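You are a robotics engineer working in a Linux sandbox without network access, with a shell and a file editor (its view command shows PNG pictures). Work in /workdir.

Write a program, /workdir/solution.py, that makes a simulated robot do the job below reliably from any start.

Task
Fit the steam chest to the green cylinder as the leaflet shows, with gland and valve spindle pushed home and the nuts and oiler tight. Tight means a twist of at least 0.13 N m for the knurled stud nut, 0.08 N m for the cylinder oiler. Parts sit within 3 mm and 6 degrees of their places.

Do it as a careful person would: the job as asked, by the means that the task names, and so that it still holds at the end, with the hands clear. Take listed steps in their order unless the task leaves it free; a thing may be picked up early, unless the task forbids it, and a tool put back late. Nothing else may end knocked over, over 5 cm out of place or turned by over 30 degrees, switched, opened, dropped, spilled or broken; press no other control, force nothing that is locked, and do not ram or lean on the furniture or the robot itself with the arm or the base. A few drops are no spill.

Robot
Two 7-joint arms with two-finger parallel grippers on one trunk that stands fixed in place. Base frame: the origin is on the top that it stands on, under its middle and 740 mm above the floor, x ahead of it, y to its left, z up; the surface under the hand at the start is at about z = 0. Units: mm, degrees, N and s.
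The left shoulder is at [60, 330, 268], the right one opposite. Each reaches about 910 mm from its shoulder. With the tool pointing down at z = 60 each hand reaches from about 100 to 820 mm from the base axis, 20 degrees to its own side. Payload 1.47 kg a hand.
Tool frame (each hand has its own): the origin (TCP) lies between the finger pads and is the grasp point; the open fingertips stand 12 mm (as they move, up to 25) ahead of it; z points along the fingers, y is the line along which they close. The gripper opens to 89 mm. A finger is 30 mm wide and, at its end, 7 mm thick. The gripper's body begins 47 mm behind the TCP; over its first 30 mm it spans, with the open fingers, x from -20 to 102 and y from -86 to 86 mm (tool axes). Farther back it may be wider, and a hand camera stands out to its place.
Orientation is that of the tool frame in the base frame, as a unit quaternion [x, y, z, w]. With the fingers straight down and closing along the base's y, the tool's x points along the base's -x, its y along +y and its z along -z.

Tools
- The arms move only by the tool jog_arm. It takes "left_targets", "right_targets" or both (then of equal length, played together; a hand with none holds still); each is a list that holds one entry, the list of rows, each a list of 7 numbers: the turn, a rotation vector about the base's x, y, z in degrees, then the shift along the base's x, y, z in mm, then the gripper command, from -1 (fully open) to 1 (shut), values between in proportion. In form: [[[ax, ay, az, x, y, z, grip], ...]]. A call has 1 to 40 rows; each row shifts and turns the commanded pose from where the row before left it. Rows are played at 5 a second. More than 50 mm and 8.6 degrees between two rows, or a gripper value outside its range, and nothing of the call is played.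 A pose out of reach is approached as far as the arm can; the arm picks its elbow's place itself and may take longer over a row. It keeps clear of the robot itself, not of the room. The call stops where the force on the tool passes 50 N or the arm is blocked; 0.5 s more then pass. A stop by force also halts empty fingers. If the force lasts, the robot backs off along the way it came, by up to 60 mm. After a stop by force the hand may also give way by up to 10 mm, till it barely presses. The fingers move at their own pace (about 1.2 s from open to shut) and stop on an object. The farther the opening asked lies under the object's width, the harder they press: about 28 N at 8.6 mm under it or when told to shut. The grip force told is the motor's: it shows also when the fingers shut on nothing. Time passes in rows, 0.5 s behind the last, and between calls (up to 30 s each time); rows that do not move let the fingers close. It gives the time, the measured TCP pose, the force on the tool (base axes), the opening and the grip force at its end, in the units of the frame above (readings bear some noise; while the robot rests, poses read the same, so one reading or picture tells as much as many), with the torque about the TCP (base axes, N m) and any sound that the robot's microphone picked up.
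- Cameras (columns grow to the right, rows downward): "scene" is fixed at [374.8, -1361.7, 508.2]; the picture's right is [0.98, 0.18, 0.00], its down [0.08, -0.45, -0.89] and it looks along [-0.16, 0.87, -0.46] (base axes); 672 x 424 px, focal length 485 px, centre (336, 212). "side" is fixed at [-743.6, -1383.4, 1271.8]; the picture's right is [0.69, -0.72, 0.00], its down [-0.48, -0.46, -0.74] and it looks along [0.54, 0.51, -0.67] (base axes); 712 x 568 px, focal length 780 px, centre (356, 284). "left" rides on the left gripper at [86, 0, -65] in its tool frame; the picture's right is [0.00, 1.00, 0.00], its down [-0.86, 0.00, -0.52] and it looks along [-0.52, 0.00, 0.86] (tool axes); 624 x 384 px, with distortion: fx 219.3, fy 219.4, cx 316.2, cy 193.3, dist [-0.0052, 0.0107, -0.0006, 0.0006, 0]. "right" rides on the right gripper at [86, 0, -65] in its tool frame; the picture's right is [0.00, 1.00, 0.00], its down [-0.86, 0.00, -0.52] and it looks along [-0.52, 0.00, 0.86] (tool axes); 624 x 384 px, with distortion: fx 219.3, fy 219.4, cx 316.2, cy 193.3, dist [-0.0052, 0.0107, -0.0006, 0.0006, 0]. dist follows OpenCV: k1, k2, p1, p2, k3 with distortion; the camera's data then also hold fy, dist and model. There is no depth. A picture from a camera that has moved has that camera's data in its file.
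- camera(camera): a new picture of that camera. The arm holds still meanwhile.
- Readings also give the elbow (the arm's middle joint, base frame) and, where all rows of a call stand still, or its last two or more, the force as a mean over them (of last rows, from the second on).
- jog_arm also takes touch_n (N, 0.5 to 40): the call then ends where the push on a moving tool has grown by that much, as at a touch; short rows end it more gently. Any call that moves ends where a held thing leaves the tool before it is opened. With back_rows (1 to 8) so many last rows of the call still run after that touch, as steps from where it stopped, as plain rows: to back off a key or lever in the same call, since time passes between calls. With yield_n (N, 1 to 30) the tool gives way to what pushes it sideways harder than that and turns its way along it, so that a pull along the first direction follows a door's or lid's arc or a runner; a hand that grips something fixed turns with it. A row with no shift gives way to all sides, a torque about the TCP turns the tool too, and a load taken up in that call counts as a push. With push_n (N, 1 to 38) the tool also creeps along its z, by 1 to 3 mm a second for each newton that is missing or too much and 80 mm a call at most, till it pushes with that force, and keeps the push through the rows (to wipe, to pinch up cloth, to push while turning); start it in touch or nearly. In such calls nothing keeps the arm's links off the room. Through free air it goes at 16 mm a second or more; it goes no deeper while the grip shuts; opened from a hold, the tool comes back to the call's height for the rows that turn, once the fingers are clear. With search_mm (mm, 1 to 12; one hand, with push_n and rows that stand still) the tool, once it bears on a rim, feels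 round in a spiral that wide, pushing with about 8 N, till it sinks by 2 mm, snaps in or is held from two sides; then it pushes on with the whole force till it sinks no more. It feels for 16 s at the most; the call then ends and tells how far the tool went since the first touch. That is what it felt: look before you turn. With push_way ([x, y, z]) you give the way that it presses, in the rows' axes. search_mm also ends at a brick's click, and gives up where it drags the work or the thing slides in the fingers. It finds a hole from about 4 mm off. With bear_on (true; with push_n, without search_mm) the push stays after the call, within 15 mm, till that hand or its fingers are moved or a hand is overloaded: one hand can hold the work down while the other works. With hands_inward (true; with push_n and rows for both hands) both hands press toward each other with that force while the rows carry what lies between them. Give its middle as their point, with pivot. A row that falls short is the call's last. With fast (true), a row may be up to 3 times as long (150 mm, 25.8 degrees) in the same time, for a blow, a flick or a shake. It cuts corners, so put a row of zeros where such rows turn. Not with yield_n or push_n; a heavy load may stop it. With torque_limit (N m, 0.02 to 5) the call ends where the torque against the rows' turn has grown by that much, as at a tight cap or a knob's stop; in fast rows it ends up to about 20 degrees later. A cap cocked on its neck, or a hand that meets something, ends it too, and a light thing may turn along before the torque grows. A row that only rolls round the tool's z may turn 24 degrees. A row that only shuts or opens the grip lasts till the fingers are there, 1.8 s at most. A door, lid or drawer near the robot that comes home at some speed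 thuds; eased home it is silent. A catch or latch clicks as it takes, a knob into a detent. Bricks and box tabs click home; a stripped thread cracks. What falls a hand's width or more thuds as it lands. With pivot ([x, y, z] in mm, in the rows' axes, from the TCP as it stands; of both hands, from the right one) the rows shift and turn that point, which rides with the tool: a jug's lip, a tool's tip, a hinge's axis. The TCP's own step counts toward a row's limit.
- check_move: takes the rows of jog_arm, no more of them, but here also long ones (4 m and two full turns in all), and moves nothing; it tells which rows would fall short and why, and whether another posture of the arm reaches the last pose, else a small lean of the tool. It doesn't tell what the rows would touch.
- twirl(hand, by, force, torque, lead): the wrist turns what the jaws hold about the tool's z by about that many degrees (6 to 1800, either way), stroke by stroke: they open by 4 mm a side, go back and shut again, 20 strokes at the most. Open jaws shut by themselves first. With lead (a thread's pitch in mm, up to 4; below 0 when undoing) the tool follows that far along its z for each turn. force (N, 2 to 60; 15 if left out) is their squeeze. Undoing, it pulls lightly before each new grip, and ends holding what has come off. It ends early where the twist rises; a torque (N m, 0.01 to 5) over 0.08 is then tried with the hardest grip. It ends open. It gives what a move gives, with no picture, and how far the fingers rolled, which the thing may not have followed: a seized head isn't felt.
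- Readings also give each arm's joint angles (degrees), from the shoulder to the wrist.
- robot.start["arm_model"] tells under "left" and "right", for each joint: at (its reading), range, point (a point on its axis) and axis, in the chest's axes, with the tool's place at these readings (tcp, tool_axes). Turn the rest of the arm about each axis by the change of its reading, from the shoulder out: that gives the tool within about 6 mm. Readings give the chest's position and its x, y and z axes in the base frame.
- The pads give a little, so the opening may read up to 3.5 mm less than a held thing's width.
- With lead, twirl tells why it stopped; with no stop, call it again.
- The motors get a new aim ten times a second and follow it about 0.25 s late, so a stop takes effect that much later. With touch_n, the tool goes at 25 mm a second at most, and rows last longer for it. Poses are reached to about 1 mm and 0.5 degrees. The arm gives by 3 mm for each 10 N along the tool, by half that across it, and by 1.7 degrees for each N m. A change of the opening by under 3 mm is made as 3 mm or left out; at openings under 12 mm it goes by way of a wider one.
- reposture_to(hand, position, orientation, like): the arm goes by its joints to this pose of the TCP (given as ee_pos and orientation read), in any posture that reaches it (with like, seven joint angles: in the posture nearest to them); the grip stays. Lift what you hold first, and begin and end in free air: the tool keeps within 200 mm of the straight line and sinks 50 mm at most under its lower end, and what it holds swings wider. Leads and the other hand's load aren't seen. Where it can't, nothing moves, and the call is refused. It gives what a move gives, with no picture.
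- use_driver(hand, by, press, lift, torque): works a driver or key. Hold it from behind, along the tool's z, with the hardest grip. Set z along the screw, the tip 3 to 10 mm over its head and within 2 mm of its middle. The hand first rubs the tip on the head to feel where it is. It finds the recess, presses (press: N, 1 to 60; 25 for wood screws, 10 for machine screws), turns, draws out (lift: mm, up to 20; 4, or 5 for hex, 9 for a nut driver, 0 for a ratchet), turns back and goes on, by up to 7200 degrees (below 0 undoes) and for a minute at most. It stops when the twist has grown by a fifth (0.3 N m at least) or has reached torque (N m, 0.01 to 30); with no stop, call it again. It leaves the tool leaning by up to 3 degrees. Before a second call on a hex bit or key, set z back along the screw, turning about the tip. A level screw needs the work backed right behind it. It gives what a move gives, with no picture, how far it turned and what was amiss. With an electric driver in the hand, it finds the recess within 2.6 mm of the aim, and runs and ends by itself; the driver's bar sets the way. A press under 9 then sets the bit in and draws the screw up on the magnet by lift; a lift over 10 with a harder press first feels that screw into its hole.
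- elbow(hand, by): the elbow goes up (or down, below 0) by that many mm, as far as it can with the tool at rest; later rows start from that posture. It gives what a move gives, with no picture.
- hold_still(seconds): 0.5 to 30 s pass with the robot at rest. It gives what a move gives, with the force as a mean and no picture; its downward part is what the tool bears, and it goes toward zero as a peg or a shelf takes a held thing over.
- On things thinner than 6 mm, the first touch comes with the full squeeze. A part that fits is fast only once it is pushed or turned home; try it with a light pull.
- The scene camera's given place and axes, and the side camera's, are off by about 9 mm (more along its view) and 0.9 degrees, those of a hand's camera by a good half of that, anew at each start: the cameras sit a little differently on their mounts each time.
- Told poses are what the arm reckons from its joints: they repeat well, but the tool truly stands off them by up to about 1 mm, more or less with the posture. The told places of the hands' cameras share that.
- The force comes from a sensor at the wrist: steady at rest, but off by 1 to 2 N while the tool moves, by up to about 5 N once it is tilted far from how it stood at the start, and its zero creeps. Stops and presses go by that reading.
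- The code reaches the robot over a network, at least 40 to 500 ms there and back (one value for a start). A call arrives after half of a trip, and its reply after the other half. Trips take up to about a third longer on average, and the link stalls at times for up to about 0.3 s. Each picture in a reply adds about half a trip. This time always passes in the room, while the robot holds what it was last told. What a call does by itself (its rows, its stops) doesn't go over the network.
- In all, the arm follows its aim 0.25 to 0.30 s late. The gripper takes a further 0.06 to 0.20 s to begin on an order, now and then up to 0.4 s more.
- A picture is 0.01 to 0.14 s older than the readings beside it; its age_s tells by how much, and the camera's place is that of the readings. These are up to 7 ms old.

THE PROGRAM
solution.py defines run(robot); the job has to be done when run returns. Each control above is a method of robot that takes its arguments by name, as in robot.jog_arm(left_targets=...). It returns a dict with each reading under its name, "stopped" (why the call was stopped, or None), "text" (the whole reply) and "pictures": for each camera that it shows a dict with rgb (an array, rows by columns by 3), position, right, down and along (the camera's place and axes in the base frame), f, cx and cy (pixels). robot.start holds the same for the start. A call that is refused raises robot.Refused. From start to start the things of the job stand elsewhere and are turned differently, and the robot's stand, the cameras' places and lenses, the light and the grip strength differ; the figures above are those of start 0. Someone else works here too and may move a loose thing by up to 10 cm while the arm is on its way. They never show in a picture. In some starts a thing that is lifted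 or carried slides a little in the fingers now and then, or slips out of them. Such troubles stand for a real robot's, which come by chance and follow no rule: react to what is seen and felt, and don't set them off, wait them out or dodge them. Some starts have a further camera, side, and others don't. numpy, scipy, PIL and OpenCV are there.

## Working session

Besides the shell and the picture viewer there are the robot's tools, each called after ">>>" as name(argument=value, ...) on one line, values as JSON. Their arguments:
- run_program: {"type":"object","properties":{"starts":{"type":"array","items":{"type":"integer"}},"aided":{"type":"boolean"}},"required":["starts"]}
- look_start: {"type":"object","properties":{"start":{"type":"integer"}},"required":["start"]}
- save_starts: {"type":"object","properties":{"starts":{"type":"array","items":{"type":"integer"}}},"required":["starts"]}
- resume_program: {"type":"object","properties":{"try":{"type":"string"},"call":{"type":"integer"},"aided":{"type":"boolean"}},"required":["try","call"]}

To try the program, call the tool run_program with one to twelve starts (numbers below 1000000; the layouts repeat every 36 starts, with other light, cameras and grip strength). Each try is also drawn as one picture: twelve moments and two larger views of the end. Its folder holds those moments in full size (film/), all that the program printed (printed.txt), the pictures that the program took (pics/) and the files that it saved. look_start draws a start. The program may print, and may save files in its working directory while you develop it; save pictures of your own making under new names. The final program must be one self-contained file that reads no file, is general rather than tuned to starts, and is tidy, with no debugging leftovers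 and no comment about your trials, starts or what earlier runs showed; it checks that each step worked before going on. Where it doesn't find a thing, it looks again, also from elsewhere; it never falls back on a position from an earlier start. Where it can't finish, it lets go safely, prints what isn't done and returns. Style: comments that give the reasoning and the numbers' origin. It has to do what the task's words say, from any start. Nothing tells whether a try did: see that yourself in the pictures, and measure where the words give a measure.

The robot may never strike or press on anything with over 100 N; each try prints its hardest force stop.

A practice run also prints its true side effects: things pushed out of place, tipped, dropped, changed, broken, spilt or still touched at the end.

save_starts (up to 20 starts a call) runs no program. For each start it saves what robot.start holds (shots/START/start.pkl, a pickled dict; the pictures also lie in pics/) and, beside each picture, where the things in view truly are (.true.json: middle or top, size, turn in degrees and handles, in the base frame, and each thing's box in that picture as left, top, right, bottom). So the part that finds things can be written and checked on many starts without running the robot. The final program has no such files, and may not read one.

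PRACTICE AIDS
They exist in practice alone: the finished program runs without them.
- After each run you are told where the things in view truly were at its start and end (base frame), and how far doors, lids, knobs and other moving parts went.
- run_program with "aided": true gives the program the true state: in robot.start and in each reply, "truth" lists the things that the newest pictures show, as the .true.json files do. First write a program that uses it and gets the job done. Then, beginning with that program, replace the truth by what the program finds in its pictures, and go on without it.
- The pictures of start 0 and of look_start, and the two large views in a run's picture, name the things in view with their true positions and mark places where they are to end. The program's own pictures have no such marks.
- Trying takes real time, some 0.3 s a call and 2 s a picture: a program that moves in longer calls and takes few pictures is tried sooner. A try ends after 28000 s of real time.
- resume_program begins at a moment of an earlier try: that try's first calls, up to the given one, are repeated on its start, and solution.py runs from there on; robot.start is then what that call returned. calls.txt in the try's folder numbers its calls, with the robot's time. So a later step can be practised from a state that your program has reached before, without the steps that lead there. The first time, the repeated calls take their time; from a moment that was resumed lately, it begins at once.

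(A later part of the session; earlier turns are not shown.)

```bash
cd /workdir; wc -l src/*.py; cat dev/b.sh; ls dev; ls runs | tail -20
```

```text
   426 src/a_shapes.py
   309 src/b_edges.py
   371 src/c_find.py
   331 src/d_motion.py
   170 src/e_plan.py
   501 src/f_job.py
   349 src/g_steps.py
  2457 total
#!/bin/bash
# b.sh [last step] [state file]
cd /workdir
{ cat src/*.py dev/shim.py $X; echo "LAST=${1:-99}"; if [ -n "$2" ]; then python -c "
import zlib,base64,sys; print('STATE=',base64.b64encode(zlib.compress(open('$2','rb').read())))"; else echo "STATE=None"; fi; cat dev/run.py; } > solution.py
python -c "import ast;ast.parse(open('solution.py').read())" && wc -l solution.py
L
aid.py
b.sh
base0.py
base1.py
ed.py
handpic.py
lay.py
lib.py
m.png
m1.py
m2.py
m3.py
m4.py
m5.py
m6.py
m7.py
meas.py
mo.py
mont.py
mp.py
n1.py
n2.py
n3.py
n4.py
pk2png.py
q1.py
q10.py
q11.py
q2.py
q3.py
q4.py
q5.py
q6.py
q7.py
q8.py
q9.py
r1.py
r2.py
r3.py
r4.py
r5.py
r6.py
run.py
shim.py
t10.py
t11.py
t12.py
t13.py
t14.py
t15.py
t16.py
t17.py
t18.py
t19.py
t20.py
t21.py
t22.py
t24.py
t25.py
t26.py
t27.py
t28.py
t29.py
t30.py
t31.py
t32.py
t33.py
t34.py
t9.py
u1.py
u2.py
w1.py
w2.py
w3.py
x1.py
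x10.py
x2.py
x3.py
x4.py
x5.py
x6.py
x7.py
x8.py
x9.py
y1.py
y2.py
z1.py
z2.py
z3.py
z4.py
z5.py
z6.py
z7.py
z8.py
z9.py
046_start17
047_start17
048_start18
048_start2
048_start23
048_start33
048_start35
048_start9
049_start0
050_start3
050_start9
051_start10
051_start19
051_start27
051_start4
052_start10
053_start11
053_start16
053_start21
053_start22
```

```bash
cd /workdir; cat src/a_shapes.py src/e_plan.py
```

```text
"""Fit the steam chest to the green cylinder, as the leaflet shows.

Leaflet order: gasket, slide valve, chest (bore on the piston rod's side), gland, valve
spindle, second gasket, cover, four nuts, oiler.

Everything is found with the two hand cameras. Colour proposes where a part lies; its edges,
matched to a model of the part, give its pose. Units are mm, degrees, N and N m.
"""
import collections
import functools
import heapq
import itertools

import cv2
import numpy as np
from scipy.ndimage import map_coordinates
from scipy.spatial import ConvexHull
from scipy.spatial.transform import Rotation

# ------------------------------------------------------------------------------------------
# Poses, as 4 x 4 matrices
# ------------------------------------------------------------------------------------------
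X, Y, Z = np.eye(3)
ORIGIN = np.zeros(3)
inv = np.linalg.inv
norm = np.linalg.norm


def rigid(rotation, xyz):
    m = np.eye(4)
    m[:3, :3], m[:3, 3] = rotation, xyz
    return m


def turn(degrees):
    """The rotation matrix of a rotation vector."""
    return cv2.Rodrigues(np.radians(np.asarray(degrees, float)))[0]


def pose(xyz=(0, 0, 0), yaw=0, pitch=0, roll=0):
    return rigid(turn(yaw * Z) @ turn(pitch * Y) @ turn(roll * X), xyz)


def apply(m, points):
    return np.asarray(points, float) @ m[:3, :3].T + m[:3, 3]


def moved(m, shift=(0, 0, 0), degrees=(0, 0, 0)):
    """A pose shifted, and turned about its own origin, both in the base's axes."""
    return rigid(turn(degrees) @ m[:3, :3], m[:3, 3] + shift)


def difference(a, b):
    """The shift and the rotation vector that take pose a to pose b."""
    rotation = Rotation.from_matrix(b[:3, :3] @ a[:3, :3].T)
    return b[:3, 3] - a[:3, 3], rotation.as_rotvec(degrees=True)


def angle_between(a, b):
    return np.degrees(np.arccos(np.clip(a @ b / (norm(a) * norm(b)), -1, 1)))


def heading(vector):
    return np.degrees(np.arctan2(vector[1], vector[0]))


def wrap(degrees):
    return (degrees + 180) % 360 - 180


def unit(vectors):
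    return vectors / np.maximum(norm(vectors, axis=-1, keepdims=True), 1e-9)


# ------------------------------------------------------------------------------------------
# Shapes
# ------------------------------------------------------------------------------------------
COLOURS = [None, "green", "steel", "brass", "copper", "bronze", "wood"]
DIRECTIONS = Rotation.random(200, random_state=0).apply(Z)


class Shape:
    """A thing's geometry: convex solids (what it fills, hides and looks like, listed from
    the bottom up), sharp edges, and turned surfaces, whose outline depends on the viewer."""

    def __init__(self):
        self.solids = []                # (colour, corners, bounding planes)
        self.edges = np.zeros((0, 6))   # a point on an edge, and the edge's direction there
        self.turned = np.zeros((0, 8))  # a point on an axis, the axis, the radius, its slope
        self.underside = self.edges     # edges that only count when seen from below the top
        self.thickness = 0              # of a thin plate, whose edges have it on their left

    def solid(self, colour, corners):
        corners = np.array(corners, float)
        planes = np.unique(ConvexHull(corners).equations.round(5), axis=0)
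        self.solids.append((colour, corners, planes))

    def box(self, colour, xs, ys, zs):
        self.solid(colour, list(itertools.product(xs, ys, zs)))

    def frame(self, colour, outer, inner, zs):
        """A plate with a window; outer and inner are half lengths and half widths."""
        for s in (-1, 1):
            self.box(colour, (-outer[0], outer[0]), (s * inner[1], s * outer[1]), zs)
            self.box(colour, (s * inner[0], s * outer[0]), (-inner[1], inner[1]), zs)

    @staticmethod
    def spokes(axis, count):
        a = 2 * np.pi * np.arange(count)[:, None] / count
        return np.cos(a) * Y + np.sin(a) * np.cross(axis, Y)

    def lathe(self, colour, origin, axis, profile, sides=12, outlined=True):
        """A turned solid about x or z; the profile lists (place along the axis, radius)."""
        for (s0, r0), (s1, r1) in zip(profile, profile[1:]):
            self.solid(colour, np.vstack([origin + s * axis + r * self.spokes(axis, sides)
                                          for s, r in ((s0, r0), (s1, r1))]))
            if outlined:
                rows = [[*(origin + (s0 + (s1 - s0) * t) * axis), *axis, r0 + (r1 - r0) * t,
                         (r1 - r0) / (s1 - s0)] for t in self.stations(s1 - s0, 2.5)]
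                self.turned = np.vstack([self.turned, rows])

    @staticmethod
    def stations(length, spacing):
        count = max(1, int(abs(length) / spacing))
        return (np.arange(count) + 0.5) / count

    def line(self, a, b, spacing=2.5):
        a, b = np.array(a, float), np.array(b, float)
        rows = [[*(a + (b - a) * t), *unit(b - a)] for t in self.stations(norm(b - a), spacing)]
        self.edges = np.vstack([self.edges, rows])

    def rectangle(self, centre, a, b, corner=1.0, spacing=4, sense=1):
        """A level outline of half sizes a and b, less its rounded corners. A hole's outline
        runs the other way round."""
        for out, way, length in ((a * X, Y, b), (b * Y, -X, a), (-a * X, -Y, b), (-b * Y, X, a)):
            half = sense * (length - corner) * way
            self.line(centre + out - half, centre + out + half, spacing)

    def circle(self, centre, axis, radius, count=12):
        out = self.spokes(axis, count)
        self.edges = np.vstack([self.edges, np.c_[centre + radius * out, np.cross(axis, out)]])

    def repeat_edges_underneath(self):
        self.underside = self.edges * (1, 1, 0, 1, 1, 1)

    def corners(self):
        return np.vstack([corners for _, corners, _ in self.solids])

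    def spans(self):
        """Each solid's rows in corners."""
        ends = np.cumsum([0] + [len(corners) for _, corners, _ in self.solids])
        return [slice(a, b) for a, b in zip(ends, ends[1:])]

    def middle(self):
        return (self.corners.min(0) + self.corners.max(0)) / 2

    def radius(self):
        return norm(self.corners - self.middle, axis=1).max()

    def skin(self):
        """Points along the solids' edges and diagonals, 4 mm apart (more on long ones)."""
        points = [self.corners]
        for _, corners, _ in self.solids:
            pairs = {pair for face in ConvexHull(corners).simplices
                     for pair in itertools.combinations(sorted(face), 2)}
            for a, b in (corners[list(pair)] for pair in pairs):
                t = self.stations(norm(b - a), max(4, norm(b - a) / 12))
                points.append(a + (b - a) * t[:, None])
        return np.unique(np.vstack(points).round(1), axis=0)

    def surface(self):
        """Points scattered evenly over the outside: their places, normals and colours' numbers,
        and for each of the DIRECTIONS, which of them show from there."""
        rng = np.random.default_rng(0)
        hulls = [(COLOURS.index(colour) + 1, ConvexHull(c)) for colour, c, _ in self.solids]
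        numbers, faces, normals = map(np.array, zip(*(
            (number, hull.points[face], plane[:3]) for number, hull in hulls
            for face, plane in zip(hull.simplices, hull.equations))))
        areas = norm(np.cross(faces[:, 1] - faces[:, 0], faces[:, 2] - faces[:, 0]), axis=1)
        chosen = np.searchsorted(np.cumsum(areas), self.stations(400, 1) * areas.sum())
        points = np.einsum("nc,ncx->nx", rng.dirichlet((1, 1, 1), len(chosen)), faces[chosen])
        shown = np.array([~self.hides(self.middle + 250 * way, points + 0.3 * normals[chosen], 0)
                          for way in DIRECTIONS])
        outside = shown.any(0)
        return points[outside], normals[chosen][outside], numbers[chosen][outside], shown[:, outside]

    def outline(self, eye):
        """Points and directions of all edges, hidden or not, for a viewer at eye."""
        centre, axis = self.turned[:, :3], self.turned[:, 3:6]
        radius, slope = self.turned[:, 6:7], self.turned[:, 7:]
        along = ((eye - centre) * axis).sum(1, keepdims=True)
        across = eye - centre - along * axis
        # The line of sight grazes a cone where the cosine from the viewer's side is this.
        cosine = (radius + slope * along) / np.maximum(norm(across, axis=1, keepdims=True), 1e-6)
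        grazed = np.abs(cosine[:, 0]) < 0.95
        sine = np.sqrt(np.maximum(1 - cosine ** 2, 0))
        rows = [self.edges.copy()]
        if self.thickness:
            # Where a thin wall faces the viewer, the plate ends at its lower edge.
            facing = ((eye - self.edges[:, :3]) * np.cross(self.edges[:, 3:], Z)).sum(1) > 0
            rows[0][facing, 2] -= self.thickness
        if eye[2] < self.edges[:, 2].max():
            rows.append(self.underside)
        for s in (-1, 1):
            out = cosine * unit(across) + s * sine * np.cross(axis, unit(across))
            rows.append(np.c_[centre + radius * out, unit(axis + slope * out)][grazed])
        rows = np.vstack(rows)
        return rows[:, :3], rows[:, 3:]

    def hides(self, eye, points, grow):
        """Which points lie behind the shape, seen from eye, with the shape grown by grow."""
        hidden = np.zeros(len(points), bool)
        for _, _, planes in self.solids:
            outside = planes[:, :3] @ eye + planes[:, 3] - grow
            rate = (points - eye) @ planes[:, :3].T
            rate[np.abs(rate) < 1e-9] = 1e-9
            crossing = -outside / rate
            enters = np.where(rate < 0, crossing, 0).max(1)
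            leaves = np.where(rate > 0, crossing, 1).min(1)
            hidden |= np.maximum(enters, 0) < np.minimum(leaves, 1)
        return hidden


# The sizes below were measured in close pictures of the parts (where polished round ones look
# up to 1 mm thinner than they are). Each part's x is the way that the piston rod points once
# it is fitted, and its z is then up.
STUDS = [np.array([x, y, 0.0]) for x, y in ((40, 21.5), (-40, -21.5), (40, -21.5), (-40, 21.5))]
STUD_TOP = 130
SHOULDER = 113          # where a stud's thread ends, and a plate can hang
PLATE = (48, 29)        # half length and half width of the gaskets, the chest and the cover


def cylinder_shape():
    s = Shape()
    s.box("green", (-60, 60), (-50, 50), (0, 8))
    s.lathe("green", 45 * Z, X, [(-52, 32), (52, 32)], outlined=False)
    for end in (-1, 1):
        s.lathe(None, 45 * Z, X, [(52 * end, 30), (57 * end, 30)], outlined=False)
    s.lathe("brass", 45 * Z, X, [(57, 8), (69, 8)], outlined=False)
    s.lathe("steel", 45 * Z, X, [(69, 4), (100, 4)])
    s.box("green", (-49, 49), (-30, 30), (45, 77))
    s.box("steel", (-49, 49), (-30, 30), (77, 78))
    s.rectangle((0, 0, 78), 49, 30, corner=4)
    for x, half in ((-11, 1.55), (0, 3.2), (11, 1.55)):      # the steam ports
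        s.rectangle((x, 0, 78), half, 10, spacing=3)
    for stud in STUDS:
        s.lathe(None, stud, Z, [(78, 2.45), (STUD_TOP - 2, 2.5)], sides=8)
        s.circle(stud + STUD_TOP * Z, Z, 1.5)
    return s


def plate_edges(s, z):
    s.rectangle((0, 0, z), *PLATE, corner=5)
    for stud in STUDS:
        s.circle(stud + z * Z, -Z, 3.2, 12)


def gasket_shape():
    s = Shape()
    s.frame("copper", PLATE, (32, 15), (0, 2))
    plate_edges(s, 2)
    s.rectangle((0, 0, 2), 32.1, 15.15, sense=-1)
    s.thickness = 2
    return s


def valve_shape():
    s = Shape()
    s.box("bronze", (-15, 15), (-14, 14), (0, 11))
    for side in (-1, 1):
        s.box("bronze", (-15, 15), (4 * side, 14 * side), (11, 22))
        x, y, low, high = 14.8, 13.8 * side, 0.2, 21.8      # its bevels draw the outline in
        s.line((-13, y, high), (13, y, high))
        s.line((-11, 4 * side, high), (11, 4 * side, high))
        s.line((x * side, -13, low), (x * side, 13, low))
        s.line((-13, y, low), (13, y, low))
        for end in (-x, x):
            s.line((end, 7 * side, high), (end, 13 * side, high), 2)
            s.line((end, y, 2), (end, y, 20), 4)
    return s


def chest_shape():
    s = Shape()
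    for colour, zs in (("steel", (0, 0.5)), ("green", (0.5, 25)), ("steel", (25, 26))):
        s.frame(colour, PLATE, (32, 15), zs)
    plate_edges(s, 26)
    s.rectangle((0, 0, 26), 32, 15)
    s.repeat_edges_underneath()
    return s


def gland_shape():
    """The origin is on the axis, at the shoulder between the spigot and the hexagon."""
    s = Shape()
    s.lathe("brass", ORIGIN, X, [(-12, 4.6), (-10, 5.6), (0, 5.6)])
    s.lathe("brass", ORIGIN, X, [(0, 11.5), (13.4, 11.5)], sides=6, outlined=False)
    corners = 11.5 * s.spokes(X, 6)
    for a, b in zip(corners, np.roll(corners, 1, 0)):
        s.line(a + X, a + 12.4 * X)
        s.line(a, b)
        s.line(a + 13.4 * X, b + 13.4 * X)
    s.circle(-12 * X, X, 4.6)
    s.circle(13.4 * X, X, 3.3)
    return s


def spindle_shape():
    """The origin is on the axis, where the rod meets the head."""
    s = Shape()
    s.lathe("steel", ORIGIN, X, [(-103, 0.6), (-97, 2.8), (0, 2.8)], sides=8)
    head = [(0, 5.9), (1.4, 7.4), (23.6, 7.4), (25, 5.9)]
    s.lathe("steel", ORIGIN, X, head[:3])
    s.lathe(None, ORIGIN, X, head[2:])          # the end face mirrors the room
    for x, radius in head:
        s.circle(x * X, X, radius, 20)
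    s.circle(-103 * X, X, 0.6, 8)
    return s


def cover_shape():
    s = Shape()
    s.box("green", (-PLATE[0], PLATE[0]), (-PLATE[1], PLATE[1]), (0, 8))
    s.lathe("green", ORIGIN, Z, [(8, 10), (16, 10)], outlined=False)
    s.lathe("brass", ORIGIN, Z, [(16, 3), (25, 3)], sides=8)
    plate_edges(s, 8)
    s.repeat_edges_underneath()
    return s


def nut_shape():
    s = Shape()
    s.lathe("brass", ORIGIN, Z, [(0, 8.8), (12, 8.8)], sides=16)
    s.circle(12 * Z, Z, 8.8, 32)
    s.circle(12 * Z, Z, 2.4, 12)
    s.repeat_edges_underneath()
    return s


def oiler_shape():
    """The origin is at the end of the stem, which screws on to the cover's nipple."""
    s = Shape()
    s.lathe("brass", ORIGIN, Z, [(0, 6), (9.7, 6), (13.8, 11.8), (27, 11.8)])
    s.lathe("brass", ORIGIN, Z, [(27, 13), (31, 13), (34, 4)])
    s.lathe("brass", ORIGIN, Z, [(34, 2.75), (38, 2.75)], sides=8)
    for z, radius, count in ((0, 6, 16), (13.8, 11.8, 24), (31, 13, 24), (38, 2.75, 8)):
        s.circle(z * Z, Z, radius, count)
    return s


def rack_shape():
    """One gasket's half of the wooden rack, in that gasket's frame."""
    s = Shape()
    s.box("wood", (-38, 38), (-48, 48), (-20, -12))
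    for side in (-1, 1):
        s.box("wood", (21 * side, 31 * side), (-48, 48), (-12, 0))
    return s


def rest_shape():
    """The wooden rest, in the frame of the spindle that lies on it."""
    s = Shape()
    s.box("wood", (-93, 7), (-17.5, 17.5), (-25, -15))
    for x in (-78.5, -7.5):
        s.box("wood", (x - 3, x + 3), (-9, 9), (-15, 2))
    return s


SHAPES = {"cylinder": cylinder_shape(), "gasket": gasket_shape(), "valve": valve_shape(),
          "chest": chest_shape(), "gland": gland_shape(), "spindle": spindle_shape(),
          "cover": cover_shape(), "nut": nut_shape(), "oiler": oiler_shape(),
          "rack": rack_shape(), "rest": rest_shape()}

FULL_OPENING = 89


def tip_reach(opening):
    """How far the fingertips stand ahead of the TCP: they swing on 55 mm links, and are
    12 mm ahead when fully open and 25 mm at the most."""
    return np.sqrt(55 ** 2 - (opening / 2 - 9) ** 2) - 30


@functools.lru_cache(maxsize=None)
def hand_shape(opening, whole=True):
    """The hand in its tool frame; unless whole, only what its own camera can see of it."""
    s = Shape()
    half, tip = opening / 2, tip_reach(opening)
    knuckle = (half + 55 - 0.14 * opening, -35 - 0.37 * opening)
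    link = [(half, tip - 42), (half + 17, tip - 42), knuckle, (50, -95), (half / 2, -50)]
    for side in (-1, 1):
        s.box(None, (-15, 15), (side * half, side * (half + 7)), (tip - 42, tip))
        s.box(None, (-12, 12), (side * (half + 7), side * (half + 14)), (tip - 42, tip - 8))
        s.solid(None, [(x, side * y, z) for x in (-15, 15) for y, z in link])
    s.solid(None, [(side * x, y, z) for side in (-1, 1) for y in (-52, 52)
                   for x, z in ((21, -47), (30, -77), (40, -170))])
    if whole:
        s.box(None, (74, 108), (-24, 24), (-100, -60))      # the camera
        s.box(None, (-63, -35), (-20, 20), (-122, -82))     # a box opposite it
        s.lathe(None, ORIGIN, Z, [(-200, 50), (-170, 46)], sides=8, outlined=False)
        # The forearm ends 76 mm beside the tool's axis, on a side that the robot chooses.
        s.lathe(None, ORIGIN, Z, [(-295, 100), (-247, 125), (-200, 100)], outlined=False)
    return s


class Thing:
    def __init__(self, kind, at, shape=None):
        self.kind, self.pose = kind, at
        self.shape = shape or SHAPES[kind]
        self.score = 0.0        # how well it matched the pictures in which it was found
        self.lost = False       # then the pose only tells where it was last known to be
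        self.stand = None       # the wood on which it was laid out, until it is taken off
        self.failed_grips = []  # an arm and a tool pose each
        self.step = None        # once it is fitted: the step of the leaflet

    @property
    def centre(self):
        return apply(self.pose, self.shape.middle)

    def at(self, other_pose):
        return Thing(self.kind, other_pose, self.shape)


# ------------------------------------------------------------------------------------------
# Choosing a grip
# ------------------------------------------------------------------------------------------
def patch(xs=(0,), ys=(0,), zs=(0,)):
    return np.array(list(itertools.product(xs, ys, zs)), float)


# A hold is a closing direction and a width, and the points where the pads may bear (all in the
# part's frame). The pad has to reach some way beyond such a point for it to count, and may stand
# up to slide mm off their middle. It has to bear along the least length. The less handy holds
# have a cost.
Hold = collections.namedtuple("Hold", "across width points reach slide cost least",
                              defaults=(24, 0, 5))

# A gasket that lies flat leaves no room below its edges, and level fingertips ride over them.
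# Leaning fingers catch it with their lowest corners, which are set down beside its middle.
PINCH = Hold(Y, 58, patch(), 0, cost=60)
HOLDS = {
    "gasket": [Hold(Y, 58, patch(xs=range(-42, 43, 2)), 2.5), PINCH,
               *(Hold(Y, 14, patch(xs=range(-28, 29, 2), ys=[y]), 2.5, 8, 25) for y in (-22, 22))],
    "valve": [Hold(Y, 28, patch(xs=range(-14, 15, 2), zs=range(7, 22, 2)), 1),
              Hold(X, 30, patch(ys=range(-13, 14, 2), zs=range(7, 22, 2)), 1, cost=15)],
    "chest": [Hold(Y, 58, patch(range(-42, 43, 3), zs=range(9, 26, 3)), 1),
              *(Hold(Y, 14, patch(range(-27, 28, 3), [y], range(9, 26, 3)), 1, 8, 25)
                for y in (-22, 22)),
              *(Hold(Z, 26, patch(range(-30, 31, 3), y + np.arange(-6, 7, 3), [13]), 1, cost=25)
                for y in (-22, 22))],
    "gland": [*(Hold(across, 23, patch(xs=range(1, 14)), 4) for across in Shape.spokes(X, 6)[:3]),
              *(Hold(across, 11.6, patch(xs=range(-10, 0)), 2, cost=40)
                for across in Shape.spokes(X, 12)[:6]),
              Hold(X, 25.4, patch([0.7], range(-3, 4), range(-3, 4)), 2, cost=25)],
    "spindle": [hold for across in Shape.spokes(X, 18)[:9] for hold in (
        Hold(across, 15, patch(xs=range(1, 24)), 4),
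        Hold(across, 6, patch(xs=range(-66, -18, 2)), 3, cost=60))],
    "cover": [Hold(Y, 58, patch(xs=range(-42, 43, 2), zs=(3, 4.5, 6)), 1)],
    "nut": [Hold(across, 17.6, patch(zs=range(3, 12)), 1, least=3.5)
            for across in Shape.spokes(Z, 12)[:6]],
    "oiler": [*(Hold(across, 25.6, patch(zs=range(17, 31)), 3) for across in Shape.spokes(Z, 24)[:12]),
              Hold(Z, 38, patch(range(-3, 4), range(-3, 4), [19]), 2, cost=25)],
}
LEANS = (0, 10, -10, 20, -20, 25, 30, -30, 36, -43, -55)

# The grip is the tool's pose in the part's frame. The part has to be let go lift above its
# goal if the fingers would otherwise touch down first.
Plan = collections.namedtuple("Plan", "arm hold grip opening goal lift")


def above(tool, distance=55):
    """A pose to come down from, sliding along the pads. From 55 mm, the camera sees the part
    ahead of the fingers. Close to the robot itself, the hand comes the way that it points."""
    across, place = tool[:3, 1], tool[:3, 3]
    close = norm(place[:2]) < 120 or column_gap(place) < 140
    return moved(tool, distance * (-tool[:3, 2] if close else unit(Z - across[2] * across)))


@functools.lru_cache(maxsize=None)
def finger_points(*openings):
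    """The leading edges of the fingers, at each of some openings."""
    rim = [(x, y, 0) for x in (-15, -7.5, 0, 7.5, 15) for y in (0, 7)]
    rim += [(x, 14, -8) for x in (-12, 0, 12)]
    rim += [(x, y, z) for x in (-15, 15) for y in (0, 7) for z in (-6, -12, -20, -30)]
    return np.array([(x, side * (opening / 2 + y), tip_reach(opening) + z)
                     for opening in openings for side in (-1, 1) for x, y, z in rim])


def pad_places(hold, frame, centred):
    """Ways to shift the tool from a frame so that the pads bear well, and what each costs."""
    if hold is PINCH:
        return np.array([(15 * np.sign(frame[2, 0]), 0, -tip_reach(hold.width))]), np.zeros(1)
    points, slide = apply(inv(frame), hold.points)[:, ::2], 0 if centred else hold.slide
    slides, depths = (a.ravel() for a in np.meshgrid(np.arange(-slide, slide + 1, 2.0),
                                                    np.arange(-8, 18, 1.0)))
    bears = (np.abs(points[:, 0] - slides[:, None]) <= 15 - hold.reach / 2) \
        & (points[:, 1] <= depths[:, None] - hold.reach + 0.01)
    share = bears / np.maximum(bears.sum(1, keepdims=True), 1)
    middle = share @ points
    # What keeps a part from swinging between the pads is the length along which they bear.
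    length = np.sqrt(12 * np.maximum((share @ points ** 2 - middle ** 2).sum(1), 1e-6))
    # The farther they reach past it, the more surely they have it.
    spare = depths - points[:, 1].min()
    cost = (150 / length + 12 * (1 - bears.sum(1) / max(bears.sum(1).max(), 1)) + 0.1 * depths
            + 0.3 * np.abs(middle[:, 0] - slides) + 0.5 * np.abs(middle[:, 0])
            + np.maximum(0, 14 - spare))
    good = length > hold.least
    return np.c_[slides, 0 * slides, depths - tip_reach(hold.width)][good], cost[good]


def ways_to_take(thing, hold, frame, ground, screwed):
    """Where the pads can go so that the hand is clear of what is around a part: rows of a cost,
    an opening and a shift from the frame."""
    shifts, grip_cost = pad_places(hold, frame, screwed)
    start, rows = thing.pose @ frame, [np.zeros((0, 5))]
    for gap, extra in [(4, 0)] if hold is PINCH else [(7, 0), (4, 10)]:
        widths = hold.width + gap * np.arange(3)
        fingers = apply(start, finger_points(*widths) + shifts[:, None])
        cost = grip_cost + extra + nearness(fingers)
        clear = (ground.room(fingers, 0.5 * gap) >= (-0.8 if hold is PINCH else 1.5)) & (cost < np.inf)
        # The rest of the hand only needs a rough check: one for every 6 mm along the pads.
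        for band in np.unique(shifts[clear, 0] // 6):
            these = clear & (shifts[:, 0] // 6 == band)
            body = body_cost(start @ pose(shifts[these][cost[these].argmin()]), widths[2], ground)
            if body < np.inf:
                rows.append(np.c_[cost + body, np.full(len(cost), widths[2]), shifts][these])
    return np.vstack(rows)


def body_cost(tool, opening, ground):
    """Infinite unless the hand behind the fingertips is clear, also as it comes down."""
    skin = hand_shape(round(opening)).skin
    if ground.room(apply(tool, skin[skin[:, 2] < -25]), 5) < 5:
        return np.inf
    return max(nearness(apply(at, skin[skin[:, 2] > -200])) for at in (tool, above(tool)))


def complete_plan(arm, thing, hold, frame, goal, ways, ground):
    """Of the ways to take a part, the best one that is also clear at the goal, with its cost."""
    ways = ways[np.argsort(ways[:, 0])[:200]]
    points = finger_points(hold.width, hold.width + 8) + ways[:, None, 2:]
    lift = np.maximum((-0.8 if hold is PINCH else 1.5)
                      - ground.room(apply(goal @ frame, points), 2.5), 0)
    if thing.kind == "gasket":
        # It is gripped past its underside, so it has to fall the last bit along the studs.
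        limit, cost = 12, 25 * ((lift > 0) & (goal[2, 3] + lift > SHOULDER - 1.5))
    else:
        limit, cost = 4 * (goal[2, 3] < 50), 20 * lift
    cost = np.where(lift > limit + 0.01, np.inf, ways[:, 0] + cost)
    best = cost.argmin()
    grip, opening = frame @ pose(ways[best, 2:]), ways[best, 1]
    if cost[best] == np.inf or body_cost(goal @ grip, opening, ground) == np.inf:
        return np.inf, None
    return cost[best], Plan(arm, hold, grip, opening, goal, lift[best])


def plans(arms, thing, goals, ground, screwed=False):
    """Ways to take a part and bring it to one of the goals, each a pose with a cost, without
    letting go in between; the best first. One to be screwed on is gripped along its axis."""
    queue = []
    for hold, side, lean in itertools.product(HOLDS[thing.kind], (-1, 1), LEANS):
        across = side * thing.pose[:3, :3] @ hold.across
        roll = 90 - angle_between(across, Z)
        start = pose(apply(thing.pose, hold.points.mean(0)), heading(across) - 90, roll=roll) \
            @ tool_pose(ORIGIN, 0, lean)
        frame = inv(thing.pose) @ start
        if abs(roll) > 45 or screwed and frame[2, 2] > -0.999 \
                or hold is PINCH and not 14 < angle_between(frame[:3, 2], -Z) < 33:
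            continue
        # Checking for room takes time, so it is put off until a plan's turn has come.
        ways = functools.cache(functools.partial(ways_to_take, thing, hold, frame, ground, screwed))
        # Leaning back from the spindle's head, the camera can see its tip.
        blind = thing.kind == "spindle" and (frame[0, 2] > -0.3 or frame[0, 0] < 0)
        for arm in arms:
            effort = 12 if arm.parked else min(10, 0.2 * norm(difference(arm.aim, start)[1]))
            effort += arm.strain(start) + 0.3 * abs(lean) + 0.5 * abs(roll) + 35 * blind + hold.cost
            effort += 150 * sum(other is arm and norm(difference(at, start)[1]) < 8
                                for other, at in thing.failed_grips)
            for goal, extra in goals if effort < np.inf else ():
                end = goal @ frame
                if abs(end[2, 1]) < 0.1 and end[2, 2] < -0.5:
                    cost = effort + extra + arm.strain(end) + 0.3 * angle_between(end[:3, 2], -Z)
                    queue.append((cost, len(queue), None, (arm, thing, hold, frame, goal), ways))
    heapq.heapify(queue)
    while queue and queue[0][0] < np.inf:
        cost, number, plan, draft, ways = heapq.heappop(queue)
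        if plan:
            yield plan
        elif len(ways()):
            extra, plan = complete_plan(*draft, ways(), ground)
            heapq.heappush(queue, (cost + extra, number, plan, None, None))
```

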